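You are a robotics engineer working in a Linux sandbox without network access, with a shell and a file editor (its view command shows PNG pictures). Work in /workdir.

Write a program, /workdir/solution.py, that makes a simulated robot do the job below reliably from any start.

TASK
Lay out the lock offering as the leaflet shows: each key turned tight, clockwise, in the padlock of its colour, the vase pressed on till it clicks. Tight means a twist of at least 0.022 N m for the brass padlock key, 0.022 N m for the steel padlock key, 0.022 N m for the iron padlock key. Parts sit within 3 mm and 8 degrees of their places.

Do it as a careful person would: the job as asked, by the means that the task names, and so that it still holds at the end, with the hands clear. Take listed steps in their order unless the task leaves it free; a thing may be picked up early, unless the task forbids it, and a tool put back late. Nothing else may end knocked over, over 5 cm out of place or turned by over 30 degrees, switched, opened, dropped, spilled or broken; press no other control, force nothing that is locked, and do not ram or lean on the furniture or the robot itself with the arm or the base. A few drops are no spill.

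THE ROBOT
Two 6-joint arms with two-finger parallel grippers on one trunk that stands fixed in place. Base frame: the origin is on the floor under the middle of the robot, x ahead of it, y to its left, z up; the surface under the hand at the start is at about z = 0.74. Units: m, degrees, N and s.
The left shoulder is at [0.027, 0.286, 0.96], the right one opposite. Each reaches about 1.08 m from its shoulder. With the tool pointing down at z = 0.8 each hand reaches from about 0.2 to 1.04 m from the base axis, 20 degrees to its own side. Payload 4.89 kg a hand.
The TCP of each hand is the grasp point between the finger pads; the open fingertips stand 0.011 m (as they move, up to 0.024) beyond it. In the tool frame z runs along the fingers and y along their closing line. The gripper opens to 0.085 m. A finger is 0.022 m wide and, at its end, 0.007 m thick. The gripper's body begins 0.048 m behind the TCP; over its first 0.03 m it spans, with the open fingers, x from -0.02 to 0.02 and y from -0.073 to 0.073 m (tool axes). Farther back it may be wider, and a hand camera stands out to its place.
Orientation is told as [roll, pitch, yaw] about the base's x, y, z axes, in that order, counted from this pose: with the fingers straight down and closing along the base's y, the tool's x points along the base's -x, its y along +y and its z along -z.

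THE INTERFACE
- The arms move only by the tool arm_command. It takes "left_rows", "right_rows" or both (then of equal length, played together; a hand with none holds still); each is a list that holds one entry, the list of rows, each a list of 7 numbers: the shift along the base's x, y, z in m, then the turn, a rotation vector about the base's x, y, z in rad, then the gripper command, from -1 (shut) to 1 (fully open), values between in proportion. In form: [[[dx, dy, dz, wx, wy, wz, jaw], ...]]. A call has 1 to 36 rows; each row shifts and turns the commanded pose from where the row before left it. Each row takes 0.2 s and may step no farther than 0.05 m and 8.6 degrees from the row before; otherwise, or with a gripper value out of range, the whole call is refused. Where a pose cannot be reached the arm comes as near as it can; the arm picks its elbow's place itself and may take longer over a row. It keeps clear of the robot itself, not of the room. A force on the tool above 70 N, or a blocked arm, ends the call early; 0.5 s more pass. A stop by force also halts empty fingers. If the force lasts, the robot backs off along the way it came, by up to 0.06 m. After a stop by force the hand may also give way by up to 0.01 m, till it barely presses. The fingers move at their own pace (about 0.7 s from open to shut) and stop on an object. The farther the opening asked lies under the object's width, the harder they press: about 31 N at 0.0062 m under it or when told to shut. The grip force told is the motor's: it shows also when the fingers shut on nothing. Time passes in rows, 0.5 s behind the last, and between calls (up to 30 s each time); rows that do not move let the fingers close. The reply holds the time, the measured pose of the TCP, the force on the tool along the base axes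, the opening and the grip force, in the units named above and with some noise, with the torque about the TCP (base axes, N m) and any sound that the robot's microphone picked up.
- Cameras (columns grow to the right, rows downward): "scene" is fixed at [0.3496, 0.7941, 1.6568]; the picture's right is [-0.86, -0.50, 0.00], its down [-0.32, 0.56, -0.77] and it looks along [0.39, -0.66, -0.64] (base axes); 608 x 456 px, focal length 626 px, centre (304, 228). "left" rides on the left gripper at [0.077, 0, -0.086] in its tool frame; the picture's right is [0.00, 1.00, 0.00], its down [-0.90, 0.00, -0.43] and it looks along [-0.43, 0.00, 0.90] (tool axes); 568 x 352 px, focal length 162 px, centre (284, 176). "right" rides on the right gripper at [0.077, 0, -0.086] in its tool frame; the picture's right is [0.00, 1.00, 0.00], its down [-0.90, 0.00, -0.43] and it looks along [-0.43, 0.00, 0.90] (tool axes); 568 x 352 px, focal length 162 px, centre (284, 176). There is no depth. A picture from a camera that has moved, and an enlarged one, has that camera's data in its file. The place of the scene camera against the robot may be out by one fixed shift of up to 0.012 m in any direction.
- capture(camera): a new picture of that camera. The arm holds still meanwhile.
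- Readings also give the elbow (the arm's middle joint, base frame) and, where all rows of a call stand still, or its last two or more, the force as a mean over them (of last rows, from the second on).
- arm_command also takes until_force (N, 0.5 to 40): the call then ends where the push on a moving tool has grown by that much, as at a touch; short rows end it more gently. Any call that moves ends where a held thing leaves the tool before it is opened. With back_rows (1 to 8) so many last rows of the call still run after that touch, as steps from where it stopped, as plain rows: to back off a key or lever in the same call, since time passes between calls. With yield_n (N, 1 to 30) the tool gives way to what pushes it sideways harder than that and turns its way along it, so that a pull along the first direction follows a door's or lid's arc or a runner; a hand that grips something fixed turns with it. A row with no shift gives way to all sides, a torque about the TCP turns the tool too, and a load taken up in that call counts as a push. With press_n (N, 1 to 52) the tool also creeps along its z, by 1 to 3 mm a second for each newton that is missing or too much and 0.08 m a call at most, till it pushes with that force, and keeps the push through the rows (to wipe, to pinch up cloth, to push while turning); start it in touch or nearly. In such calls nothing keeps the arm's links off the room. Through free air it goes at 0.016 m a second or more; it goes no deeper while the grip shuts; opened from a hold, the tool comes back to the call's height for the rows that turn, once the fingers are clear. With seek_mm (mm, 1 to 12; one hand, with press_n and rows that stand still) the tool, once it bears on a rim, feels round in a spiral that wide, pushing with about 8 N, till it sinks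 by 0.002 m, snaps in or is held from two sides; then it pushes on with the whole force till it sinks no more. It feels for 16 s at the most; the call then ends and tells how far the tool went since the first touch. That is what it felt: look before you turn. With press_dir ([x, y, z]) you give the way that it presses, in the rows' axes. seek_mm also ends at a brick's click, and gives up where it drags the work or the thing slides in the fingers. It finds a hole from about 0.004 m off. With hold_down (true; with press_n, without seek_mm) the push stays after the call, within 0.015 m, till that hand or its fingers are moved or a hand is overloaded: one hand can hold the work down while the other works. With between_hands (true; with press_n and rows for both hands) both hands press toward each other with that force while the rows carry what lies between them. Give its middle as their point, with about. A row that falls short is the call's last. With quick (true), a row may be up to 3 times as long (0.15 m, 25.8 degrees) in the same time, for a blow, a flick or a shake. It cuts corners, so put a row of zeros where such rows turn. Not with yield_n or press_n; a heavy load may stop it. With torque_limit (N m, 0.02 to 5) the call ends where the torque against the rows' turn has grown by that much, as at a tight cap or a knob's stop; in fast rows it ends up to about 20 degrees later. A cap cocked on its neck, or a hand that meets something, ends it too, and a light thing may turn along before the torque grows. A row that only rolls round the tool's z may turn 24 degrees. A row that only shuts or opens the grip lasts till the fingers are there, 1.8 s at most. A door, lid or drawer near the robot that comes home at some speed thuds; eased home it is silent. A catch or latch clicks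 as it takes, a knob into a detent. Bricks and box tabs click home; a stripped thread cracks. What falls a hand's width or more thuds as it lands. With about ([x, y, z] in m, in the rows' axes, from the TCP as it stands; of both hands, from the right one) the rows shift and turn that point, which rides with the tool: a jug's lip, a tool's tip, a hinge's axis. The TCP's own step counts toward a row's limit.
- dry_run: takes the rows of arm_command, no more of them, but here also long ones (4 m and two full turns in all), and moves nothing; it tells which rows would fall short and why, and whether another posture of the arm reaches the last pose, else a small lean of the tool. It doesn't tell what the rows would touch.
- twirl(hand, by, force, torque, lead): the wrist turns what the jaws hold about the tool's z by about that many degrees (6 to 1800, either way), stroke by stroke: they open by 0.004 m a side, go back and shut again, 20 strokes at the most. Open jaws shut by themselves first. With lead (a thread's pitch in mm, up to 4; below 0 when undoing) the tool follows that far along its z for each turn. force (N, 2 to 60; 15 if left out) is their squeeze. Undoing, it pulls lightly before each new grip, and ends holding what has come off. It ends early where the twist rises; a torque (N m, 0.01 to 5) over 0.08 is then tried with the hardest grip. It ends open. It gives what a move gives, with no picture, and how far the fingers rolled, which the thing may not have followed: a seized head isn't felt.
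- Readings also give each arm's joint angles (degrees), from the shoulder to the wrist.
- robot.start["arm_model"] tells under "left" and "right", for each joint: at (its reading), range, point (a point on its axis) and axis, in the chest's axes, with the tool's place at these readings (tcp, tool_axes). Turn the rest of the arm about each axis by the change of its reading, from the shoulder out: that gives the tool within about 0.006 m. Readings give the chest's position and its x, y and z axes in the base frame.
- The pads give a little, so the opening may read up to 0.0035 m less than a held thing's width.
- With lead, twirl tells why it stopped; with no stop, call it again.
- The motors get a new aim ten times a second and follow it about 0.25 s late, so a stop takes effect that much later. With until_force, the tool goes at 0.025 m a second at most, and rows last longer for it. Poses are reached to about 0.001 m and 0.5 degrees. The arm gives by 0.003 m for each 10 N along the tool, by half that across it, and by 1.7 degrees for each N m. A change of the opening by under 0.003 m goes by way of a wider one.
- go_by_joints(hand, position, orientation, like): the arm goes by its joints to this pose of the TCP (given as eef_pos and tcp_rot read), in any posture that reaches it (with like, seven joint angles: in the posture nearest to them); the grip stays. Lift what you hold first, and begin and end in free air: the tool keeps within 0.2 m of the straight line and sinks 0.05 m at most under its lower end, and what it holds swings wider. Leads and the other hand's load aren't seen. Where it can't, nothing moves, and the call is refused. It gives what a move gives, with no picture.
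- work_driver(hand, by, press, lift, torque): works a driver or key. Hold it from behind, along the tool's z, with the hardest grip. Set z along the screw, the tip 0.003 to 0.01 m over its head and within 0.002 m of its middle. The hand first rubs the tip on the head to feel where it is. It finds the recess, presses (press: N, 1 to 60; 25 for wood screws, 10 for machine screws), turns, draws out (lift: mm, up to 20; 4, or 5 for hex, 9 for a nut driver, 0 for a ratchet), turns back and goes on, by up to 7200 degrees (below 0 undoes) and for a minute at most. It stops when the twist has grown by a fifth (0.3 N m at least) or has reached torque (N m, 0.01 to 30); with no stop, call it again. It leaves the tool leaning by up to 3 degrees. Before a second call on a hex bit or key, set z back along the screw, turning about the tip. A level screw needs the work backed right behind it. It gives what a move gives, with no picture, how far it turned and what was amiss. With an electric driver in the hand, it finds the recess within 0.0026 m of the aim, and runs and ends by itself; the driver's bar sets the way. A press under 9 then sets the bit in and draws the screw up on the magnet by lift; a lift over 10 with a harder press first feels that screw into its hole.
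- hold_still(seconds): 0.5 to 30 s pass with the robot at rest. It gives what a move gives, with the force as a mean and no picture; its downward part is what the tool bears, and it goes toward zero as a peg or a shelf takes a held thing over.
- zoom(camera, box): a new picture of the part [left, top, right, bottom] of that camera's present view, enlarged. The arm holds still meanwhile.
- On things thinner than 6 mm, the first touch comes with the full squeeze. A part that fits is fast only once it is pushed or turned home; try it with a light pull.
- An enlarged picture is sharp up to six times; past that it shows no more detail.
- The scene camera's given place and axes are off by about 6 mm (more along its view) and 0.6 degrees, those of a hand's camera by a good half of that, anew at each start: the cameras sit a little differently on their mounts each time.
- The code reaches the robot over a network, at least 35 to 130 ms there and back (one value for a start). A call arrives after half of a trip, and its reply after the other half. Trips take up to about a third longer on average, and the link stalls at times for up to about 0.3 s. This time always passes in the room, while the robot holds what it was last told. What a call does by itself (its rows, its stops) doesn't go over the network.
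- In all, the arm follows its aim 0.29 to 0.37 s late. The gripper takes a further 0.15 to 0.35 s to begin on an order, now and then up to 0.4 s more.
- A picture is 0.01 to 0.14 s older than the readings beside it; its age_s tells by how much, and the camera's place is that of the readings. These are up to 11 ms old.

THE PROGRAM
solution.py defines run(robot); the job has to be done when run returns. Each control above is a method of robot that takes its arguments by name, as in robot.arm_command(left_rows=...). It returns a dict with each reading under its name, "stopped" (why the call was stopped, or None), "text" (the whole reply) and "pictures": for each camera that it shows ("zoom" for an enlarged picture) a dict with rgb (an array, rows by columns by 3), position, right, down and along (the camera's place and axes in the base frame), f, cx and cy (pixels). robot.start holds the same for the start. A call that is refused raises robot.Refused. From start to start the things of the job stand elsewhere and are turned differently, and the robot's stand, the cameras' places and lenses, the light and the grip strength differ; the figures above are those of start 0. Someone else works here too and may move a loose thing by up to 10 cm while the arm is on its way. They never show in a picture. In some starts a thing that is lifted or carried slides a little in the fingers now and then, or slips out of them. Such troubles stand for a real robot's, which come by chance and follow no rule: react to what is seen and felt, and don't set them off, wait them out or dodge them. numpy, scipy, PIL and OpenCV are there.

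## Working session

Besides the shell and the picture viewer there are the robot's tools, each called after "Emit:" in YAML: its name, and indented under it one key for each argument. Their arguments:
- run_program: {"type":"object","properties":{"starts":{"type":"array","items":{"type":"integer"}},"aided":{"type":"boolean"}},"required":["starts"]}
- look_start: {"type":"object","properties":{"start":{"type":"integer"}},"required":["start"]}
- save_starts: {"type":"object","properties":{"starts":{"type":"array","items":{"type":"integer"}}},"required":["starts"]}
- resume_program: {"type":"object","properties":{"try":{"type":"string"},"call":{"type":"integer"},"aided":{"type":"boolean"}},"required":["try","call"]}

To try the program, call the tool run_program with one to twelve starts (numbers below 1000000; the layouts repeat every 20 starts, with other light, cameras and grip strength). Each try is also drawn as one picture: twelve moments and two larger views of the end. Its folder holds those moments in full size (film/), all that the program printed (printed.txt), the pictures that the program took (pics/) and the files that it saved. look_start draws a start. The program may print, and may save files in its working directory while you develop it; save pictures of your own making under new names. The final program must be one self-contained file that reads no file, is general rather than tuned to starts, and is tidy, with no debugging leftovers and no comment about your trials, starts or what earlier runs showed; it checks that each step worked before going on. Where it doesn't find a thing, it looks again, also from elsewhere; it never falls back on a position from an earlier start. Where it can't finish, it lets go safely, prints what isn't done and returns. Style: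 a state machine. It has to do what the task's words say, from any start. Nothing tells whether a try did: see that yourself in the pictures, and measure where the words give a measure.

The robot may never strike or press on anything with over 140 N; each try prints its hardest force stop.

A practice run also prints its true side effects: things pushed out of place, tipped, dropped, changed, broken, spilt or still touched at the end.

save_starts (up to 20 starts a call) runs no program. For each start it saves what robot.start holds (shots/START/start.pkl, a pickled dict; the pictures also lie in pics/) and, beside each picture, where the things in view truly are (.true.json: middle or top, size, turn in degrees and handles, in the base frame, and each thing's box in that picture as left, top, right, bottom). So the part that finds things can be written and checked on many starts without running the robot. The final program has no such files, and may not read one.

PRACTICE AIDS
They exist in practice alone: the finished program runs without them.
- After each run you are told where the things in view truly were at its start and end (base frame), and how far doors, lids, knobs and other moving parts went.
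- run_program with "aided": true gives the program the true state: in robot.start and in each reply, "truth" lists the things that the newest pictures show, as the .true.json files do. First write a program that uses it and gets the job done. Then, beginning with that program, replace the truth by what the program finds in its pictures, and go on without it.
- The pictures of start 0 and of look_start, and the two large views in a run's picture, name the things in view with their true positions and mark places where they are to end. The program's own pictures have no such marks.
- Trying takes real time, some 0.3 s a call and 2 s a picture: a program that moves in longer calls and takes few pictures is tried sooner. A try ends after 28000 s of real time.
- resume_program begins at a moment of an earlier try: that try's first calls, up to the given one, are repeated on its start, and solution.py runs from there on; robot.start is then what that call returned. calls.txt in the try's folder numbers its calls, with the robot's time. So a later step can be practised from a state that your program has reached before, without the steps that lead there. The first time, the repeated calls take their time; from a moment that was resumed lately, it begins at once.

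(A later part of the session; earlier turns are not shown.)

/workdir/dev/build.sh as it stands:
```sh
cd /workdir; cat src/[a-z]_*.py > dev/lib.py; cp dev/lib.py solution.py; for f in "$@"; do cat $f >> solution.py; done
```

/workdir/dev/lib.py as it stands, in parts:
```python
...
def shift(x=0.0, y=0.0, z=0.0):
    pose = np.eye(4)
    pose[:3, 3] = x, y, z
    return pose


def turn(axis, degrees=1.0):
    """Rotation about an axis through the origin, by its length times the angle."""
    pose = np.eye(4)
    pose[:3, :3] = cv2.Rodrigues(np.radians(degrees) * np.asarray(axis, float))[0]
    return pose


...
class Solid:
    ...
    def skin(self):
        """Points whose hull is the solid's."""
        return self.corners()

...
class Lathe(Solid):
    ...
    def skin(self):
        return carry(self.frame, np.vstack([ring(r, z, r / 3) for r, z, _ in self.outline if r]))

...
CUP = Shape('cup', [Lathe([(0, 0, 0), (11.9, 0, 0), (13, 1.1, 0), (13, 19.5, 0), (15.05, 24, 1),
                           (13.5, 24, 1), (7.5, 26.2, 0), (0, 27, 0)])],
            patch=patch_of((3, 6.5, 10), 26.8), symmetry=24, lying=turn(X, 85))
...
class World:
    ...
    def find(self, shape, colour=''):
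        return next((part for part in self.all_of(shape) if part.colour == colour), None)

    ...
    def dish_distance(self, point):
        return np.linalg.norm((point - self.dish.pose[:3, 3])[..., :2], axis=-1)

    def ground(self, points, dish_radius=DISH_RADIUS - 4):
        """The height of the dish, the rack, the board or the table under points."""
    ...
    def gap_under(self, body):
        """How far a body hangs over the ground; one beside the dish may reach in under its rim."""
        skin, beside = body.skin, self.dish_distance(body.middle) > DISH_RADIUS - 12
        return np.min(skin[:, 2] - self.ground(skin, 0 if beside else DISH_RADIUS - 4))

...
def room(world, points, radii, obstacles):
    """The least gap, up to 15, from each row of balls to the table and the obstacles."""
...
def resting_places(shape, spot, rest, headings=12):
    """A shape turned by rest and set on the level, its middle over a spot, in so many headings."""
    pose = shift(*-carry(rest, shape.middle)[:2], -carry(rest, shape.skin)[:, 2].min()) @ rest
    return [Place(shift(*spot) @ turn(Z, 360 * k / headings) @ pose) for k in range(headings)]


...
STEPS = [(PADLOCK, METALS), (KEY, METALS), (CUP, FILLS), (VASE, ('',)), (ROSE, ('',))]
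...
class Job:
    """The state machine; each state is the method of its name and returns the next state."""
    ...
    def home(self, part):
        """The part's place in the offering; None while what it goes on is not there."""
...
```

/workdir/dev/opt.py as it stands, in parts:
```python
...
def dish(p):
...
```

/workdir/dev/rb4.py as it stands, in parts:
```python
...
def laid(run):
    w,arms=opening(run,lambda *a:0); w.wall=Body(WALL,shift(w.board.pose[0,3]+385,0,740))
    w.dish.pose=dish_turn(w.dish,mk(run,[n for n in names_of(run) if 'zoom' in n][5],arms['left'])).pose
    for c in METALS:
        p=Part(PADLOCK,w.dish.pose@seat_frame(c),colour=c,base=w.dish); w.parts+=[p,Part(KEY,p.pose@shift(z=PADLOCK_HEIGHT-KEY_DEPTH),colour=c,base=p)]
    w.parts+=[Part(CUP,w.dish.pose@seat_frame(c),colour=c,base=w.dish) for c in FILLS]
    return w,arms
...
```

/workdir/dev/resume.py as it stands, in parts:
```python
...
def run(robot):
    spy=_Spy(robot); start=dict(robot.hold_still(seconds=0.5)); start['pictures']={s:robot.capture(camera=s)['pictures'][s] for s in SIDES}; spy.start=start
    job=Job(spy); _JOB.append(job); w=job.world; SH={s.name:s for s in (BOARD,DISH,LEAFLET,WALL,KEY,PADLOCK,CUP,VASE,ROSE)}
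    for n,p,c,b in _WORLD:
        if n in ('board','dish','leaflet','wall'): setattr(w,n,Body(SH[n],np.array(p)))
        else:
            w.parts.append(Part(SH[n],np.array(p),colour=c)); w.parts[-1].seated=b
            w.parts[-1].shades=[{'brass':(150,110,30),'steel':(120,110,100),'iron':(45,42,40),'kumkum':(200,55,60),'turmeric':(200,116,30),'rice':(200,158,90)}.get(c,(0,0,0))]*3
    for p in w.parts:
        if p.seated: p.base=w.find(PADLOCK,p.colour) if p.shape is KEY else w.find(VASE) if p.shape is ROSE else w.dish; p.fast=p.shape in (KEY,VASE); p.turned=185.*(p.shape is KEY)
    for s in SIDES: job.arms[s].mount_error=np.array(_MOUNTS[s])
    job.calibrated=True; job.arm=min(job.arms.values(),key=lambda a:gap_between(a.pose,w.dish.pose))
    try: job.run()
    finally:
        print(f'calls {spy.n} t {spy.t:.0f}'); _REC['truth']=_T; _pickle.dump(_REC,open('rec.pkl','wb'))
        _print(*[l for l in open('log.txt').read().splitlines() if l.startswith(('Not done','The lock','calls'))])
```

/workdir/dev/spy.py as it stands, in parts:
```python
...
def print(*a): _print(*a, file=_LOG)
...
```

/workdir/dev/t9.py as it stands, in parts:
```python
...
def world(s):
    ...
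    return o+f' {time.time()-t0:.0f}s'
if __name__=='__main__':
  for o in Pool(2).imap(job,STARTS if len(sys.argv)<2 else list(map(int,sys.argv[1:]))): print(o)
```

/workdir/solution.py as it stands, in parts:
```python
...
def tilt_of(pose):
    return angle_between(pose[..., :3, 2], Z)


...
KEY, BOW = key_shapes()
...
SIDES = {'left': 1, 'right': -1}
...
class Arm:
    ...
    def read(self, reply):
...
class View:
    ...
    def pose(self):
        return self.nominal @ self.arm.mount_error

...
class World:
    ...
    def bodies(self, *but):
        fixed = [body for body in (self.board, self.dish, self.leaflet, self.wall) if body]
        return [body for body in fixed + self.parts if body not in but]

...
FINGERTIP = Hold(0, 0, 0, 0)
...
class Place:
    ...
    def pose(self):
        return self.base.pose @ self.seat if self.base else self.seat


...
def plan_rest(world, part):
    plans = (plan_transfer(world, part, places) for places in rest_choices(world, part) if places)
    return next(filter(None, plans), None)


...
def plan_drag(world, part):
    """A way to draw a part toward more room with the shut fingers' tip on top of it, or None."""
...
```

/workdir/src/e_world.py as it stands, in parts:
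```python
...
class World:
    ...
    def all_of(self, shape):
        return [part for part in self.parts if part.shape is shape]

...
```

```bash
cd /workdir; cat dev/spy.py; cat dev/clear.py; grep -n "" runs/037_start298/calls.txt | sed -n '515,560p' | cut -d: -f2
```

```text
# ======== development only
import time as _time, pickle as _pickle, os as _os
_T = {}
_LOG = open('log.txt', 'w', buffering=1)
_print = print
def print(*a): _print(*a, file=_LOG)
_VIEWS = []
def _carried(o, t): return max(o['centre'][2], t['centre'][2]) > .8 and abs(o['centre'][2] - t['centre'][2]) > .003 and np.hypot(*np.subtract(o['centre'], t['centre'])[:2]) < .006
def _note(r):
    for t in (r.get('truth') or []):
        o = _T.get(t['name'])
        if o and not t['name'].endswith(_HELD[0]) and not _carried(o, t) and (np.linalg.norm(np.subtract(o['centre'], t['centre'])) > .006 or abs(o['tilt'] - t['tilt']) > 15):
            print(f"   TRUTH {t['name']} {o['centre']} y{o['yaw']} t{o['tilt']} -> {t['centre']} y{t['yaw']} t{t['tilt']}")
        _T[t['name']] = t
_HELD = ['?']
class _Spy:
    def __init__(s, robot): s.r, s.start, s.Refused, s.n, s.t = robot, robot.start, robot.Refused, 0, 0; _note(robot.start)
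    def __getattr__(s, k):
        f = getattr(s.r, k)
        def g(**kw):
            r = f(**kw); s.n += 1; _note(r); s.t = r.get('t', s.t)
            if r.get('stopped') or r.get('heard'):
                side = 'left' if 'left_rows' in kw else 'right'
                print(f"   #{s.n} stop={str(r.get('stopped'))[:75]} heard={r.get('heard')} F={r.get(side+'_contact_force')} M={r.get(side+'_torque')} z={r[side+'_eef_pos'][2]} w={r[side+'_grip_width']}")
            return r
        return g
def _show(p): return f"({p[0,3]:.1f},{p[1,3]:.1f},{p[2,3]:.1f}) yaw {yaw_of(p):.1f} tilt {tilt_of(p):.1f}"
def _err(b):
    name = b.shape.name
    ts = [t for n, t in _T.items() if name in n and ('key' in n) == (name == 'key')]
    if not ts: return ''
    c = carry(b.pose, {'padlock': (10, 0, 9), 'key': (0, 0, 23.1), 'dish': (0, 0, 20.5)}.get(name, b.shape.middle))
    t = min(ts, key=lambda t: np.linalg.norm(1e3 * np.array(t['centre']) - c))
    return f" err {(c - 1e3 * np.array(t['centre'])).round(1)} [{t['name']} yaw {t['yaw']} tilt {t['tilt']}]"
def _wrap_state(name):
    f = getattr(Job, name)
    def g(self):
        t0 = _time.process_time(); print(f"== {name} #{self.robot.n} t={self.robot.t:.0f} {self.part.name if self.part else ''}")
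        _HELD[0] = (self.part.name.replace(' key', ' padlock key') if self.part and (name in ('bring', 'put')) else '?')
        r = f(self); p = self.plan
        if name in ('prepare', 'tighten', 'straighten') and p:
            a = self.part.pose @ p.grasp
            print(f"   plan {p.side} cost {p.cost:.1f} hold {p.hold.height},{p.hold.depth},{p.hold.aside},{p.hold.width} lean {180-tilt_of(a):.0f} swing {p.swing:.0f} to {_show(p.place.pose) if p.place else ''} cpu {_time.process_time()-t0:.1f}")
        if name in ('search',):
            for b in self.world.parts: print('   ', b.shape.name, _show(b.pose), _err(b), np.round(b.shades).tolist())
        if name in ('verify', 'pick', 'bring') and self.part: print('   ', _show(self.part.pose), _err(self.part), f'w {self.arm.width:.1f}')
        if name in ('calibrate', 'survey'): print('   dish', _show(self.world.dish.pose), _err(self.world.dish), [a.mount_error[:3, 3].round(1) for a in self.arms.values()])
        return r
    setattr(Job, name, g)
for _s in State:
    if _s.name not in ('DONE', 'CHOOSE'): _wrap_state(_s.name.lower())
def _dump(job, views, bodies, tag):
    for v in views:
        im = v.rgb[..., ::-1].clip(0, 255).astype(np.uint8).copy()
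        for b in bodies:
            for p in v.outline(b, job.world.bodies(*[q for q in job.world.bodies() if q.shape is b.shape and gap_between(q.pose, b.pose) < 15]))[2]:
                cv2.circle(im, tuple(np.rint(p * 16).astype(int)), 10, (0, 255, 0), -1, cv2.LINE_AA, 4)
        cv2.putText(im, f'{job.robot.n} {tag}', (3, 18), 0, .6, (0, 255, 255), 2)
        _os.makedirs('dbg', exist_ok=True); _VIEWS.append(0); cv2.imwrite(f'dbg/{job.robot.n:04d}_{len(_VIEWS):03d}.jpg', im)
_track, _track_load, _judge, _inspect = Job.track, Job.track_load, Job.judge, Job.inspect
def _t(self, body, views, *a):
    b = body.pose; r = _track(self, body, views, *a); sc = support(body, views, self.world.bodies(body))
    print(f"   track {body.shape.name} {r} {sc:.2f} d {(body.pose - b)[:3, 3].round(1)} {wrap(yaw_of(body.pose @ inverse(b))):.1f}" + _err(body).split('[' + body.shape.name)[0][:26])
    _event('track', views, _snap(self), body=(body.shape.name, body.pose)); _dump(self, views[-1:], [body], f'track {sc:.2f}'); return r
def _tl(self, view, **k):
    b = self.load.pose; self._across = []; g = self.grasp; snap = _snap(self); _track_load(self, view, **k); vs = [view] + self._across; a = self.load.pose; sc = support(self.part, vs, self.world.bodies(self.part))
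    print(f"   load {sc:.2f} d {(a - b)[:3, 3].round(1)} rot {rotation_between(b, a).round(1)}" + _err(self.part))
    _dump(self, vs, [self.part], f'load {sc:.2f}'); _event('load', vs, snap, body=(self.part.shape.name, self.part.pose), expected=self.arm.pose @ inverse(g))
_la = Job.look_across
def _l(self, p): self._across = _la(self, p); return self._across
Job.look_across = _l
_REC = {'views': {}, 'events': []}
_JOB = []
def _snap(job): return [(b.shape.name, b.pose, getattr(b, 'colour', ''), bool(getattr(b, 'base', None))) for b in job.world.bodies()]
def _event(kind, views, snap, **k): _REC['events'].append(dict(kind=kind, views=[v.call for v in views], world=snap, truth=dict(_T), **k))
_vo = Arm.view_of
def _v(self, picture):
    v = _vo(self, picture); v.call = self.robot.n
    _REC['views'][v.call] = dict(jpg=cv2.imencode('.jpg', picture['rgb'][..., ::-1], [1, 95])[1], f=picture['f'], cx=picture['cx'], cy=picture['cy'], nominal=v.nominal, mount=self.mount_error, width=self.width, side=self.side)
    return v
Arm.view_of = _v
def _i(self, *a, **k):
    self._views = _inspect(self, *a, **k); return self._views
def _j(self):
    sc = support(self.part, self._views, self.world.bodies(self.part)); print(f'   judge {sc:.2f}')
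    _dump(self, self._views, [self.part], f'judge {sc:.2f}'); _event('judge', self._views, _snap(self), body=(self.part.shape.name, self.part.pose)); return _judge(self)
Job.track, Job.track_load, Job.judge, Job.inspect = _t, _tl, _j, _i
_rec = recognise
def recognise(world, views, point, *a):
    b, s = _rec(world, views, point, *a); _event('recognise', views, _snap(_JOB[0]), point=point, body=b and (b.shape.name, b.pose), shapes=[x.name for x in a[0]]); print(f"   recognise {np.round(point)} {b.shape.name if b else None} {s:.2f}"); return b, s
def run(robot):
    t0 = _time.process_time(); spy = _Spy(robot)
    _JOB.append(Job(spy))
    try: _JOB[0].run()
    finally:
        print(f'calls {spy.n} t {spy.t:.0f} cpu {_time.process_time()-t0:.0f}')
        spy.capture(camera='scene'); _REC['truth'] = _T; _pickle.dump(_REC, open('rec.pkl', 'wb'))
        _print(*[l for l in open('log.txt').read().splitlines() if l.startswith(('Not done', 'The lock', 'calls'))])


# ======== development only: set neighbours aside although there is no need
_prep = Job.prepare
_USED = Counter()
def _p(self):
    part = self.part
    if _USED['n'] < 2 and self.tries[part.name] == 1 and plan_clearing(self.world, part, self.home(part)):
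        _USED['n'] += 1; self.tries[part.name] = 5; print('   CLEARING for', part.name)
    return _prep(self)
Job.prepare = _p
515 921.6 s arm_command
516 924.4 s arm_command
517 928.3 s arm_command
518 928.4 s zoom
519 928.5 s zoom
520 932.2 s arm_command
521 932.3 s zoom
522 933.8 s arm_command
523 935.1 s arm_command
524 936.5 s arm_command
525 937.9 s arm_command
526 940.7 s arm_command
527 942.1 s arm_command
528 944.9 s arm_command
529 947.7 s arm_command
530 947.8 s zoom
531 951.3 s arm_command
532 951.4 s zoom
533 967.5 s arm_command
534 971.4 s arm_command
535 971.5 s zoom
536 974.4 s arm_command
537 975.8 s arm_command
538 977.1 s arm_command
539 978.5 s arm_command
540 979.9 s arm_command
541 981.2 s arm_command
542 984.2 s arm_command
543 985.6 s arm_command
544 986.9 s arm_command
545 988.3 s arm_command
546 989.7 s arm_command
547 991.0 s arm_command
548 993.1 s arm_command
549 995.9 s arm_command
550 999.2 s arm_command
551 1000.7 s arm_command
552 1003.9 s arm_command
553 1004.0 s zoom
554 1007.6 s arm_command
555 1007.7 s zoom
556 1014.5 s arm_command
557 1014.6 s zoom
558 1019.0 s arm_command
559 1019.0 s zoom
560 1023.0 s arm_command
```

```bash
cd /workdir/dev; cat > mkresume.py <<'EOF'
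# mkresume.py RUN : dev/resume.py with the world of an unaided run, all but vase and rose laid
from rb4 import *
run=sys.argv[1]; w,arms=laid(run)
W=[(b.shape.name,b.pose.tolist(),getattr(b,'colour',''),bool(getattr(b,'base',None))) for b in w.bodies()]
M={s:np.asarray(arms[s].mount_error).tolist() for s in SIDES}
old=open('resume.py').read(); tail=old[old.index('def run(robot)'):].replace("p.turned=185.*(p.shape is KEY)","job.turns[p.name]=185.*(p.shape is KEY)")
open('resume.py','w').write(f'\n_WORLD,_MOUNTS={W!r},{M!r}\n'+tail); print([x[0] for x in W])
EOF
sed -i '1a import sys' mkresume.py; OMP_NUM_THREADS=1 python3 mkresume.py 037_start298; cd ..; sh dev/build.sh dev/spy.py dev/resume.py; python3 -c "import ast;ast.parse(open('solution.py').read())"; sed -n 549,552p runs/037_start298/calls.txt
```

```text
['board', 'dish', 'leaflet', 'wall', 'padlock', 'key', 'padlock', 'key', 'padlock', 'key', 'cup', 'cup', 'cup']
549 995.9 s arm_command
550 999.2 s arm_command
551 1000.7 s arm_command
552 1003.9 s arm_command
```

Emit:
resume_program:
  try: "037_start298"
  call: 552
  aided: true

```text
start 298: the program ran to its end; ended at 1318 s after 147 calls; force stops 0; side effects: none; picture: runs/038_start298/film.png
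truly, at the start (base frame, m): copper lock dish middle [0.685, 0.065, 0.769], turned -90.0 degrees; brass padlock middle [0.589, 0.348, 0.752], turned 57.0 degrees; steel padlock middle [0.486, 0.173, 0.749], turned 122.0 degrees; iron padlock middle [0.576, 0.215, 0.758], turned -11.0 degrees; kumkum cup middle [0.496, 0.104, 0.754], turned -3.0 degrees; turmeric cup middle [0.418, 0.053, 0.754], turned -144.0 degrees; rice cup middle [0.685, -0.103, 0.763], turned 178.0 degrees; pink rose middle [0.641, -0.241, 0.766], turned -4.0 degrees; brass padlock key middle [0.777, -0.13, 0.775], turned -90.0 degrees; steel padlock key middle [0.777, -0.175, 0.775], turned -90.0 degrees; iron padlock key middle [0.777, -0.085, 0.775], turned -90.0 degrees; brass bud vase middle [0.858, -0.145, 0.751], turned 76.0 degrees; blue felt board middle [0.685, 0.065, 0.754], turned -90.0 degrees; lock offering leaflet middle [0.939, 0.081, 0.873], turned -87.0 degrees
truly, at the end (base frame, m): copper lock dish middle [0.686, 0.065, 0.769], turned -91.0 degrees; brass padlock middle [0.743, 0.065, 0.776], turned -1.0 degrees; steel padlock middle [0.658, 0.114, 0.776], turned 120.0 degrees; iron padlock middle [0.657, 0.016, 0.776], turned -120.0 degrees; kumkum cup middle [0.717, 0.12, 0.781], turned -3.0 degrees; turmeric cup middle [0.717, 0.011, 0.781], turned -145.0 degrees; rice cup middle [0.622, 0.066, 0.781], turned 178.0 degrees; pink rose middle [0.686, 0.066, 0.817], turned -17.0 degrees; brass padlock key middle [0.733, 0.065, 0.795], turned -178.0 degrees; steel padlock key middle [0.663, 0.106, 0.795], turned 121.0 degrees; iron padlock key middle [0.662, 0.025, 0.795], turned 61.0 degrees; brass bud vase middle [0.686, 0.065, 0.792], turned 141.0 degrees
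The lock offering is laid out. calls 144 t 1318
```

```bash
cd /workdir; cp dev/clean_037.py solution.py; cut -c1-190 runs/038_start298/log.txt
```

```text
== survey #0 t=0 
   track dish True 0.58 d [1.1 1.1 0.4] -0.6 err [-0.6 -0.1  0.9] [cop
   dish (685.4,64.9,749.4) yaw -0.6 tilt 0.1  err [-0.6 -0.1  0.9] [copper lock dish yaw -90.0 tilt 0] [array([-0.2,  1.3,  1.1]), array([0. , 4.2, 5. ])]
== search #13 t=1027 
   recognise [ 650. -237.  760.] rose 0.60
   recognise [629. -36. 760.] vase 0.60
    padlock (732.4,64.4,767.7) yaw -0.6 tilt 0.1  err [-0.6 -0.7  0.7] [brass padlock yaw -1.0 tilt 0] [[150, 110, 30], [150, 110, 30], [150, 110, 30]]
    key (732.4,64.4,773.4) yaw -0.6 tilt 0.1  err [-0.7 -0.6  1.5] [brass padlock key yaw -178.0 tilt 0] [[150, 110, 30], [150, 110, 30], [150, 110, 30]]
    padlock (662.3,105.9,767.5) yaw 119.4 tilt 0.1  err [-0.6  0.6  0.5] [steel padlock yaw 120.0 tilt 0] [[120, 110, 100], [120, 110, 100], [120, 110, 100]]
    key (662.3,105.9,773.2) yaw 119.4 tilt 0.1  err [-0.7 -0.1  1.3] [steel padlock key yaw 121.0 tilt 0] [[120, 110, 100], [120, 110, 100], [120, 110, 100]]
    padlock (661.5,24.5,767.5) yaw -120.6 tilt 0.1  err [-0.6 -0.1  0.5] [iron padlock yaw -120.0 tilt 0] [[45, 42, 40], [45, 42, 40], [45, 42, 40]]
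    key (661.5,24.5,773.2) yaw -120.6 tilt 0.1  err [-0.6 -0.5  1.3] [iron padlock key yaw 61.0 tilt 0] [[45, 42, 40], [45, 42, 40], [45, 42, 40]]
    cup (717.5,119.1,767.6) yaw 59.4 tilt 0.1  err [ 0.5 -0.9  0.1] [kumkum cup yaw -3.0 tilt 0] [[200, 55, 60], [200, 55, 60], [200, 55, 60]]
    cup (716.3,10.0,767.6) yaw -60.6 tilt 0.1  err [-0.7 -1.   0.1] [turmeric cup yaw -145.0 tilt 0] [[200, 116, 30], [200, 116, 30], [200, 116, 30]]
    cup (622.4,65.6,767.4) yaw 179.4 tilt 0.1  err [ 0.4 -0.4 -0.1] [rice cup yaw 178.0 tilt 0] [[200, 158, 90], [200, 158, 90], [200, 158, 90]]
    rose (641.1,-241.0,740.0) yaw -59.9 tilt 0.0  err [ 0.1 -0.   0.5] [pink rose yaw -4.0 tilt 0] []
    vase (628.1,-32.0,760.4) yaw 80.9 tilt 92.0  err [ 0.3 -0.3  0.7] [brass bud vase yaw -97.0 tilt 94] []
== prepare #22 t=1046 vase
   plan left cost 9.4 hold 20.5,-4,0,41 lean 45 swing 0 to (479.8,-27.3,751.4) yaw 30.0 tilt 92.0 cpu 27.1
== pick #22 t=1046 vase
   track vase True 0.74 d [ 0.2 -0.5 -0. ] -0.6 err [ 0.5 -1.   0.7] [bra
   TRUTH brass bud vase [0.648, -0.035, 0.759] y-97.0 t94 -> [0.639, -0.061, 0.761] y-97.0 t94
    (619.2,-58.4,832.5) yaw 80.3 tilt 92.0  err [ 0.4 -0.8  0.8] [brass bud vase yaw -97.0 tilt 94] w 41.4
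== bring #42 t=1113 vase
   load 0.63 d [-0.1 -0.1  0.4] rot [ 1.1 -0.   0.5] err [ 0.2 -0.9  0.4] [brass bud vase yaw -142.0 tilt 93]
    (479.0,-29.1,820.4) yaw 29.9 tilt 92.9  err [ 0.2 -0.9  0.4] [brass bud vase yaw -142.0 tilt 93] w 41.4
== put #44 t=1116 vase
   load 0.76 d [-0.3 -0.1 -0.4] rot [ 0.6 -0.   0.3] err [-0.7 -1.   0.3] [brass bud vase yaw -143.0 tilt 93]
   #48 stop=stopped in row 5 (left hand): the force on the tool changed by as much as w heard=None F=[0.0, 0.7, 0.0] M=[0.04, 0.0, -0.03] z=0.7771 w=0.0414
== verify #50 t=1127 vase
   judge 0.64
    (480.0,-27.3,751.4) yaw 29.7 tilt 92.0  err [ 0.1 -0.1  0.7] [brass bud vase yaw -140.0 tilt 94] w 85.1
== prepare #54 t=1134 vase
   plan right cost 7.2 hold 23,4,5,21 lean 47 swing 0 to (490.0,-45.0,740.0) yaw 0.0 tilt 0.0 cpu 1.9
== pick #54 t=1134 vase
   track vase True 0.81 d [-0.4  0.  -0.1] 0.6 err [-0.1  0.   0.6] [bra
    (478.1,-27.0,821.9) yaw 30.3 tilt 92.1  err [ 0.5 -0.7  0.2] [brass bud vase yaw -140.0 tilt 94] w 20.1
== bring #68 t=1164 vase
   load 0.81 d [-0.1 -0.7  0.6] rot [ 0.   0.7 -0. ] err [-0.5 -0.  -0.3] [brass bud vase yaw 142.0 tilt 2]
    (491.2,-45.8,810.2) yaw 0.2 tilt 0.8  err [-0.5 -0.  -0.3] [brass bud vase yaw 142.0 tilt 2] w 20.1
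== put #70 t=1169 vase
   load 0.73 d [ 1.5 -0.3  1. ] rot [ 0.5  0.5 -0.6] err [ 0.3 -0.8  0.3] [brass bud vase yaw 142.0 tilt 5]
   #78 stop=stopped in row 5 (right hand): the force on the tool changed by as much as  heard=None F=[-0.7, -0.5, -0.7] M=[0.0, -0.02, 0.0] z=0.7762 w=0.0201
== verify #80 t=1186 vase
   judge 0.75
    (489.0,-42.9,740.0) yaw -0.0 tilt 0.0  err [-0.   0.1 -0.5] [brass bud vase yaw 142.0 tilt 0] w 85.0
== prepare #84 t=1192 vase
   plan left cost 0.0 hold 23,8,0.0,21 lean 0 swing 0 to (685.4,64.9,771.6) yaw -0.6 tilt 0.1 cpu 0.3
== pick #84 t=1192 vase
   track vase True 0.87 d [-0.1  0.  -0. ] 0.0 err [-0.1  0.1 -0.5] [bra
    (488.3,-42.8,811.6) yaw 0.0 tilt 0.0  err [0.3 0.2 0.1] [brass bud vase yaw 142.0 tilt 0] w 21.3
== bring #97 t=1219 vase
   load 0.78 d [0.1 0.4 0.4] rot [0.1 0.2 0. ] err [-0.6  0.2  0.2] [brass bud vase yaw 141.0 tilt 0]
   track dish True 0.63 d [-0.1 -0.  -0.1] -0.1 err [-0.7 -0.1  0.8] [cop
    (687.6,64.0,840.7) yaw -0.5 tilt 0.6  err [-0.6  0.2  0.2] [brass bud vase yaw 141.0 tilt 0] w 21.3
== put #100 t=1222 vase
   load 0.77 d [-0.3 -0.3  0.1] rot [0.  0.1 0. ] err [-0.7  0.5 -0.8] [brass bud vase yaw 141.0 tilt 0]
   track dish True 0.71 d [ 0.1  0.3 -0. ] 0.0 err [-0.7  0.1  0.8] [cop
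   #108 stop=None heard=snap F=[-2.9, 1.6, 10.6] M=[0.0, 0.09, 0.01] z=0.811 w=0.0213
== verify #110 t=1241 vase
   track dish True 0.51 d [-0.   0.1  0.3] 0.0 err [-0.7  0.3  1. ] [cop
   judge 0.60
vase: 0.2 mm off, -0.0 mm up, tilted 0.8, turned 0.0
    (685.1,65.7,771.7) yaw -0.7 tilt 0.9  err [-0.8  0.4  0.2] [brass bud vase yaw 141.0 tilt 0] w 85.1
== prepare #114 t=1250 rose
   plan left cost 0.5 hold 43,12,0.0,35.6 lean 15 swing 0 to (685.2,65.4,790.4) yaw -0.7 tilt 0.9 cpu 0.3
== pick #114 t=1250 rose
   track rose True 0.88 d [-0.8 -0.9 -0. ] 0.0 err [-0.7 -0.9  0.5] [pin
    (639.4,-240.8,811.2) yaw -59.9 tilt 0.1  err [-0.6 -0.8 -0.3] [pink rose yaw -4.0 tilt 0] w 36.5
== bring #120 t=1266 rose
   load 0.79 d [ 1.2 -0.  -1.3] rot [ 0.3  2.2 -0.1] err [-0.  -0.5  0.5] [pink rose yaw -16.0 tilt 1]
   track vase True 0.77 d [ 0.3 -0.5 -0.1] -0.0 err [-0.6 -0.   0.1] [bra
    (687.3,65.9,859.0) yaw -0.4 tilt 3.0  err [-0.  -0.5  0.5] [pink rose yaw -16.0 tilt 1] w 35.3
== put #125 t=1273 rose
   load 0.77 d [-0.6 -0.2 -0.4] rot [ 0.4 -0.1 -0.1] err [-0.7 -1.5  0.7] [pink rose yaw -17.0 tilt 2]
   track vase True 0.73 d [ 0.2 -0.  -0. ] -0.0 err [-0.4 -0.   0. ] [bra
== verify #132 t=1292 rose
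   track dish True 0.51 d [ 0.1 -0.1  0. ] -0.0 err [-0.6  0.2  1. ] [cop
   judge 0.74
rose: 2.5 mm off, 0.1 mm up, tilted 6.1, turned 0.0
    (685.7,64.9,790.3) yaw -0.7 tilt 0.5  err [-0.3 -1.3 -0.2] [pink rose yaw -17.0 tilt 4] w 85.2
== review #136 t=1299 
   track dish True 0.53 d [ 0.1 -0.1  0. ] -0.0 err [-0.5  0.1  1.1] [cop
== finish #142 t=1310 
The lock offering is laid out.
calls 144 t 1318
```

```bash
cd /workdir/dev; export OMP_NUM_THREADS=1; (python3 t11.py padlock 0 8; python3 t11.py padlock 180 6; python3 t11.py key 94 8; python3 t10.py vase 92 16 dish; python3 t10.py cup 85 10 dish) > /tmp/cover.txt 2>&1; cat /tmp/cover.txt
```

```text
Still running in the background as job /tmp/bash_jobs.1000/fd175833d3e5 (pid 13766).
```

```bash
cat /tmp/cover.txt
```

```text
padlock 0 [-78. -90.  10.] R119: drag[-20. -20.] l0.0(13,4.5,0,40)0 25s
padlock 0 [ 33. 108.   9.] R113: l11.6*(14.5,4,0,40)53 1s
padlock 0 [94. 61.  9.] R112: drag[26. 11.] l7.7*(9,4,-6,40)0 28s
padlock 0 [-98. -56.  10.] R113: drag[-26. -11.] l7.7*(9,4,-6,40)0 24s
padlock 0 [-81.  86.  10.] R118: drag[-20.  20.] l1.2(13,4.5,0,40)0 21s
padlock 0 [-48. -96.   9.] R107: r7.0(14.5,4,0,40)23 0s
padlock 0 [-83.  84.   9.] R118: drag[-20.  20.] l0.7(13,4.5,0,40)0 27s
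padlock 0 [-81. -81.  10.] R114: l3.0(13,4.5,0,40)8 0s
padlock 180 [-78. -90.  10.] R119: drag[-20. -20.] l10.8*(3.5,4,0,40)53 33s
padlock 180 [ 33. 108.   9.] R113: drag[11. 26.] l5.7*(3.5,4,0,40)8 46s
padlock 180 [94. 61.  9.] R112: drag[26. 11.] l7.1*(3.5,4,-6,40)23 47s
padlock 180 [-98. -56.  10.] R113: drag[-26. -11.] l7.1*(3.5,4,-6,40)23 47s
padlock 180 [-81.  86.  10.] R118: drag[-20.  20.] l12.1*(3.5,4,0,40)53 33s
padlock 180 [-48. -96.   9.] R107: r7.1*(3.5,4,-6,40)23 25s
key 94 [-60. -70.   4.] R92: NONE 12s
key 94 [ 33. 108.   4.] R113: l7.8*(34,1.4,-9.5,24.6)5 4s
key 94 [ -8. 115.   4.] R115: l11.9*(34,1.5,9.5,24.6)49 0s
key 94 [-90. -51.   4.] R103: l6.5*(3.5,1.1,0,14.4)11 5s
key 94 [  37. -111.    4.] R117: l7.6*(3.5,1.1,0,14.4)11 5s
key 94 [  36. -100.    4.] R106: drag[ 11. -26.] r8.5*(34,1.4,-9.5,24.6)11 15s
key 94 [-77.  77.   4.] R109: r6.6*(3.5,1.1,-9,14.4)4 5s
key 94 [-81. -81.   4.] R114: drag[-20. -20.] l6.3*(3.5,1.1,0,14.4)4 15s
vase 92 [ 33. -29.  29.] R44: l5.0*(20.5,4,6,41)15/2>92 r7.2*(23,4,5,21)47/45>0 l0.0(23,8,0,21)0/0>0 26s
vase 92 [16. 13. 29.] R21: drag[  0. -12.] l4.8*(20.5,4,0,41)2/2>92 r8.3*(23,4,-5,21)25/68>0 l0.0(23,8,0,21)0/0>0 71s
vase 92 [  2. -75.  29.] R75: NONE 46s
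vase 92 [-69.  27.  29.] R74: l7.9*(20.5,-4,4,41)2/2>92 r7.2*(23,4,5,21)47/45>0 l0.0(23,8,0,21)0/0>0 28s
vase 92 [16. -3. 29.] R16: l5.7*(20.5,4,-6,41)2/2>92 r7.2*(23,4,5,21)47/45>0 l0.0(23,8,0,21)0/0>0 26s
vase 92 [-2. 72. 29.] R72: NONE 49s
vase 92 [ 46. -36.  29.] R59: l6.0*(20.5,-2,0,41)2/2>92 r7.2*(23,4,5,21)47/45>0 l0.0(23,8,0,21)0/0>0 22s
vase 92 [67. 41. 29.] R79: NONE 51s
vase 92 [54. 36. 29.] R65: l7.9*(20.5,-2,0,41)2/2>92 r7.2*(23,4,5,21)47/45>0 l0.0(23,8,0,21)0/0>0 23s
vase 92 [-64.  41.  29.] R76: NONE 45s
vase 92 [  1. -65.  29.] R65: NONE 42s
vase 92 [-7. 53. 29.] R54: r4.9*(20.5,4,-6,41)2/2>92 r8.5*(23,4,-5,21)25/68>0 l0.0(23,8,0,21)0/0>0 21s
vase 92 [-67.  33.  29.] R75: drag[ 0. 12.] r9.2*(20.5,-4,0,41)8/8>92 r7.2*(23,4,5,21)47/45>0 l0.0(23,8,0,21)0/0>0 61s
vase 92 [66. 31. 29.] R73: NONE 40s
vase 92 [-12. -77.  29.] R78: l7.6*(20.5,-4,0,41)2/2>92 r7.2*(23,4,5,21)47/45>0 l0.0(23,8,0,21)0/0>0 24s
vase 92 [  1. -80.  30.] R80: l8.9*(20.5,-4,0,41)8/8>92 r7.2*(23,4,5,21)47/45>0 l0.0(23,8,0,21)0/0>0 21s
cup 85 [ 16. -28.  32.] R32: l8.9*(23,5,-5,29.6)35/53>0 l0.0(23,12,0,29.6)0/0>0 1s
cup 85 [-37.  -3.  32.] R37: l5.6*(8,4,0,27)3/3>85 l6.4*(23,4,0,29.6)40/45>0 r0.0(23,12,0,29.6)0/0>0 10s
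cup 85 [-69.  17.  32.] R71: r7.1*(23,5,5,29.6)40/45>0 l0.0(23,12,0,29.6)0/0>0 1s
cup 85 [67. 14. 32.] R68: l5.9*(8,4,-6,27)3/3>85 l6.3*(23,7,0,29.6)33/53>0 l0.0(23,12,0,29.6)0/0>0 9s
cup 85 [-71.  18.  32.] R74: l8.9*(23,4,0,29.6)18/68>0 l0.0(23,12,0,29.6)0/0>0 1s
cup 85 [-41.  -1.  32.] R41: l5.3*(23,4,0,29.6)25/20>85 l6.4*(23,4,0,29.6)40/45>0 l0.0(23,12,0,29.6)0/0>0 9s
cup 85 [56. 48. 32.] R74: l8.5*(8,4,6,27)23/18>85 l6.3*(23,7,0,29.6)33/53>0 l0.0(23,12,0,29.6)0/0>0 9s
cup 85 [51. -5. 32.] R51: l9.5*(23,5,-5,29.6)18/68>0 l0.0(23,12,0,29.6)0/0>0 1s
cup 85 [18. 25. 32.] R31: drag[-12.   0.] drag[11.  5.] drag[26. 11.] l5.6*(8,4,0,27)3/3>85 68s
cup 85 [ 63. -36.  32.] R73: r8.8*(8,4,-6,27)13/13>85 l6.4*(23,4,0,29.6)40/45>0 l0.0(23,12,0,29.6)0/0>0 8s
```

```bash
cd /workdir/dev; cat > t13.py <<'EOF'
# the in-dish fallen poses of t10, drawn from above
from t9 import *
def fallen(name,tilt,k,where='dish'):
    rng=np.random.default_rng(k); w=world((2,5,7,1)[k%4]); J=Job.__new__(Job); J.world=w
    for sh,cs in STEPS:
        if sh.name==name: break
        for c in cs: p=w.find(sh,c); h=J.home(p); p.pose=h.pose; p.base=h.base; p.fast=True
    p=w.find(sh,cs[k%len(cs)])
    while 1:
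        xy=w.dish.pose[:2,3]+(rng.uniform(-85,85,2) if where=='dish' else rng.uniform((-250,-330),(170,330)))
        if (where=='dish')!=(w.dish_distance(np.r_[xy,0])<100): continue
        p.pose=shift(*xy,800)@turn(Z,rng.uniform(0,360))@resting_places(sh,(0,0,0),turn(X,tilt),1)[0].pose; p.pose=shift(z=-w.gap_under(p))@p.pose
        if room(w,p.skin[None],0.,[b for b in w.bodies(p)])[0]>-.3 and abs(p.skin[:,2].min()-w.ground(p.middle))<1: break
    return w,J,p,sh
def draw(w,p,tag):
    im=np.full((480,480,3),255,np.uint8); c=w.dish.pose[:3,3]
    def px(q): return tuple(np.rint((240-2*(q[1]-c[1]),240-2*(q[0]-c[0]))).astype(int))
    for r in (85.5,112.5): cv2.circle(im,(240,240),int(2*r),(150,150,150),1)
    for q in w.dish.skin:
        if 21<q[2]-c[2]<33 and w.dish_distance(q)<83: cv2.circle(im,px(q),1,(80,130,200),-1)
    for b in w.parts:
        for q in b.skin: cv2.circle(im,px(q),1,(0,0,255) if b is p else (0,140,0) if b.shape is CUP else (200,0,0) if b.shape is KEY else (90,90,90),-1)
    cv2.putText(im,tag,(3,18),0,.6,(0,0,0),2); return im
def one(k):
    w,J,p,sh=fallen('vase',92,k); return draw(w,p,str(k))
if __name__=='__main__':
    ims=Pool(2).map(one,(2,5,7,9,10,13)); cv2.imwrite('/tmp/stuck.png',np.vstack([np.hstack(ims[:3]),np.hstack(ims[3:])]))
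EOF
OMP_NUM_THREADS=1 python3 t13.py
```

```text
(no output)
```

View /tmp/stuck.png

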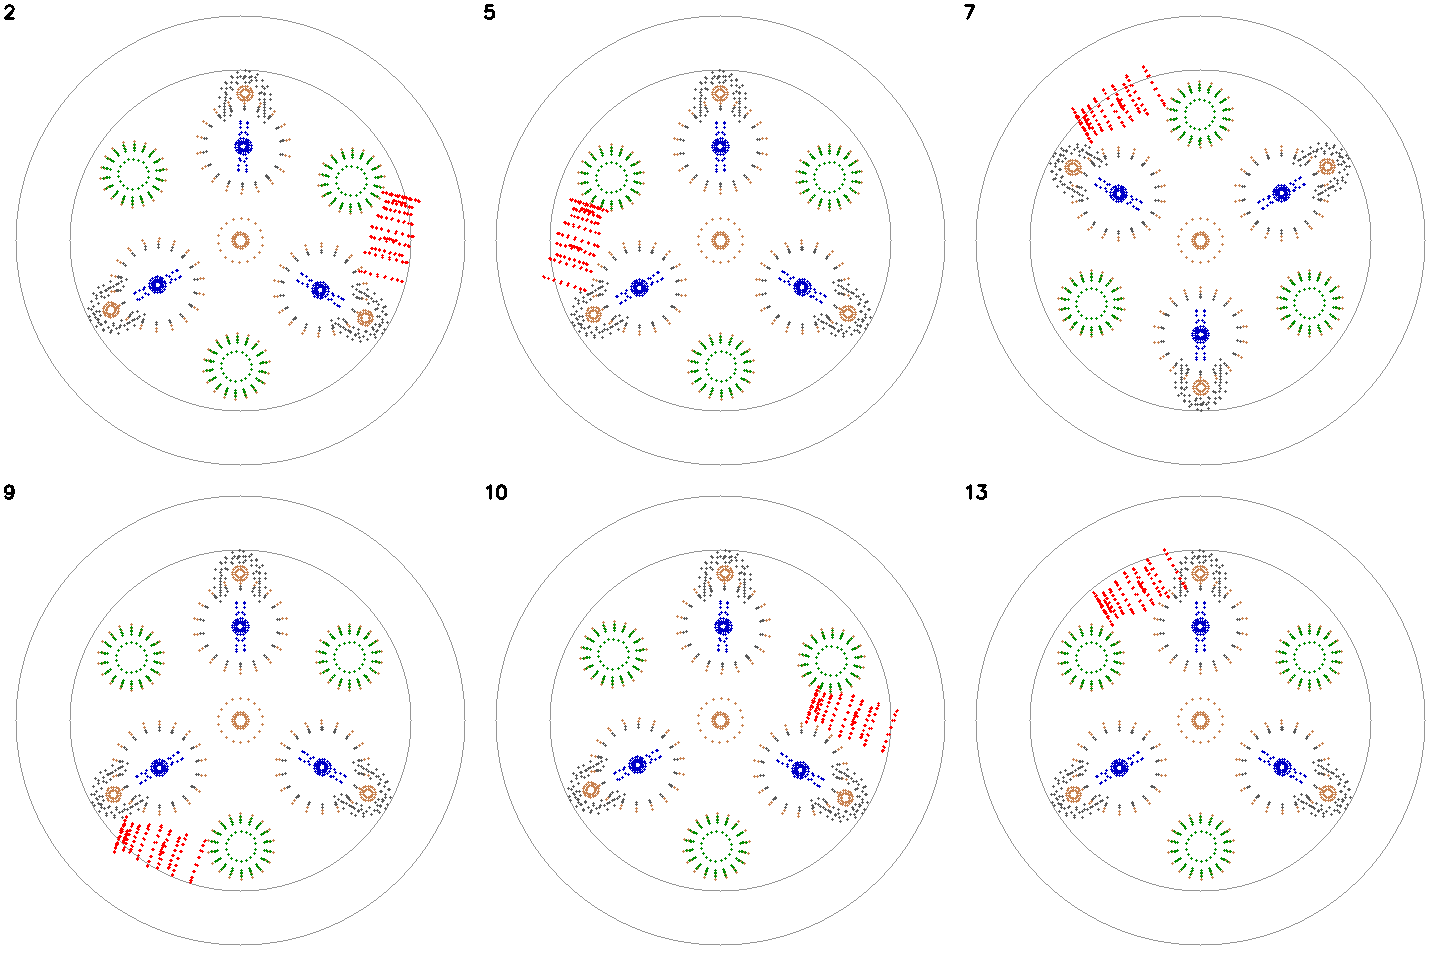

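```bash
cd /workdir/dev; cat > t14.py <<'EOF'
from t13 import *
def one(k):
    w,J,p,sh=fallen('vase',92,k); o=f'{k}:'
    cup=min(w.all_of(CUP),key=lambda c:np.linalg.norm(c.middle-p.middle))
    t0=time.time(); pl=plan_rest(w,cup)
    o+=f' cup at {np.linalg.norm(cup.middle-p.middle):.0f}'+(f' {pl.side[0]}{pl.cost:.1f}({pl.hold.depth:g},{pl.hold.aside:g})' if pl else ' NONE')
    if pl:
        cup.pose=pl.place.pose; cup.base=None
        for i in range(3):
            pl=plan_rest(w,p) or plan_drag(w,p)
            if not pl: o+=' NONE'; break
            if pl.hold is FINGERTIP: o+=f' drag{(pl.place.pose-p.pose)[:2,3].round()}'; p.pose=pl.place.pose; continue
            o+=f" {pl.side[0]}{pl.cost:.1f}({pl.hold.height:g},{pl.hold.depth:g},{pl.hold.aside:g},{pl.hold.width:g}){180-tilt_of(p.pose@pl.grasp):.0f}"; break
    return o+f' {time.time()-t0:.0f}s'
if __name__=='__main__':
    for o in Pool(2).imap(one,(2,5,7,9,10,13)): print(o,flush=True)
EOF
cd ..; sh dev/build.sh; cp dev/clean_037.py solution.py; cd dev; OMP_NUM_THREADS=1 python3 t14.py; sed -n 1,110p ../src/e_world.py
```

```text
2: cup at 34 l0.0(12,0) l9.4(20.5,-4,4,41)15 20s
5: cup at 38 l0.0(12,0) l6.6(20.5,-2,-4,41)15 21s
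7: cup at 41 l0.0(12,0) l7.6(20.5,-4,4,41)15 19s
9: cup at 41 l0.0(12,0) l8.2(20.5,-2,-4,41)15 19s
10: cup at 30 l0.0(12,0) l6.6(20.5,-2,-4,41)15 18s
13: cup at 42 l0.0(12,0) l7.7(20.5,-4,-4,41)2 18s
# --------------------------------------------------------------------------- the scene

GLIMPSED, SEEN, SURE = 0.13, 0.29, 0.46     # degrees of credit that a body earns from pictures


@dataclass(eq=False)
class Part(Body):
    """A loose part: the shades seen on it, the tool poses from which the fingers did not get it,
    its colour, the body that it has been seated on, and whether it is fast there."""
    shades: list = field(default_factory=list)
    failed_grasps: list = field(default_factory=list)
    colour: str = ''
    base: Body = None
    fast: bool = False

    @property
    def name(self):
        return f'{self.colour} {self.shape.name}'.strip()

    def note_colour(self, views, others):
        if self.shape.patch is None or (self.shape is CUP and tilt_of(self.pose) > 40):
            return
        points = carry(self.pose, self.shape.patch)
        for view in views:
            shown = points[view.shows(points, [self, *others])]
            if len(shown) >= 6:
                self.shades.append(np.median(view.colours(shown), axis=0))


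class World:
    """What the robot knows of the table."""

    def __init__(self):
        self.table = TABLE_LEVEL
        self.board = self.dish = self.leaflet = self.wall = None
        self.parts = []

    def bodies(self, *but):
        fixed = [body for body in (self.board, self.dish, self.leaflet, self.wall) if body]
        return [body for body in fixed + self.parts if body not in but]

    def all_of(self, shape):
        return [part for part in self.parts if part.shape is shape]

    def find(self, shape, colour=''):
        return next((part for part in self.all_of(shape) if part.colour == colour), None)

    def riders(self, body):
        """The parts seated on a body, and those seated on them."""
        seated = [part for part in self.parts if body and part.base is body]
        return seated + [rider for part in seated for rider in self.riders(part)]

    def move(self, body, pose):
        for rider in self.riders(body):
            rider.pose = pose @ inverse(body.pose) @ rider.pose
        body.pose = pose

    def remove(self, part):
        gone = [part, *self.riders(part)]
        self.parts = [other for other in self.parts if other not in gone]

    def name_colours(self, shape, colours):
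        """Share out the colours that no seated part has, by the shades seen."""
        parts = [part for part in self.all_of(shape) if not part.base]
        free = [c for c in colours if not any(p.base and p.colour == c for p in self.all_of(shape))]
        costs = [[np.median([colour_cost(colour, shade) for shade in part.shades] or [0])
                  for colour in free] for part in parts]
        for row, column in zip(*linear_sum_assignment(np.reshape(costs, (len(parts), len(free))))):
            parts[row].colour = free[column]

    def board_inset(self, point):
        """How far inside the board's edge a point lies."""
        return np.min(BOARD_HALF - np.abs(carry(inverse(self.board.pose), point)[..., :2]), axis=-1)

    def dish_distance(self, point):
        return np.linalg.norm((point - self.dish.pose[:3, 3])[..., :2], axis=-1)

    def ground(self, points, dish_radius=DISH_RADIUS - 4):
        """The height of the dish, the rack, the board or the table under points."""
        radius = self.dish_distance(points)
        in_dish = self.dish.pose[2, 3] + DISH_FLOOR + (radius - DISH_FLOOR_RADIUS).clip(0)
        rack, on_board = BOARD.solids[1], carry(inverse(self.board.pose), points)[..., :2]
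        over_rack = np.all((on_board > rack.low[:2]) & (on_board < rack.high[:2]), axis=-1)
        level = np.where(over_rack, rack.high[2], BOARD_HEIGHT * (self.board_inset(points) > 0))
        return np.where(radius < dish_radius, in_dish, self.table + level)

    def gap_under(self, body):
        """How far a body hangs over the ground; one beside the dish may reach in under its rim."""
        skin, beside = body.skin, self.dish_distance(body.middle) > DISH_RADIUS - 12
        return np.min(skin[:, 2] - self.ground(skin, 0 if beside else DISH_RADIUS - 4))

    def on_table(self, point):
        return np.all(np.abs(carry(inverse(self.board.pose), point)[..., :2]) < (365, 560), axis=-1)


def blue_patch(view, level):
    """Points round the largest patch of blue felt in a view."""
    red, green, blue = np.moveaxis(cv2.GaussianBlur(view.rgb, (0, 0), 1.0), -1, 0)
    mask = ((blue > 1.25 * red + 6) & (blue > 1.08 * green)).astype(np.uint8)
    outlines, _ = cv2.findContours(cv2.morphologyEx(mask, cv2.MORPH_OPEN, np.ones((3, 3))),
                                   cv2.RETR_EXTERNAL, cv2.CHAIN_APPROX_NONE)
    patches = [view.on_level(outline[:, 0], level)[:, :2].astype(np.float32) for outline in outlines]
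    patches = [patch for patch in patches if np.ptp(patch, axis=0).max() < 700 and patch[:, 0].min() > 250]
    return max(patches, key=cv2.contourArea, default=np.zeros((0, 2), np.float32))


def find_board(views, table):
    """The board, if the blue felt has its size or the views bear out its edges."""
    points = np.vstack([blue_patch(view, table + BOARD_HEIGHT) for view in views])
    if len(points) < 50:
```

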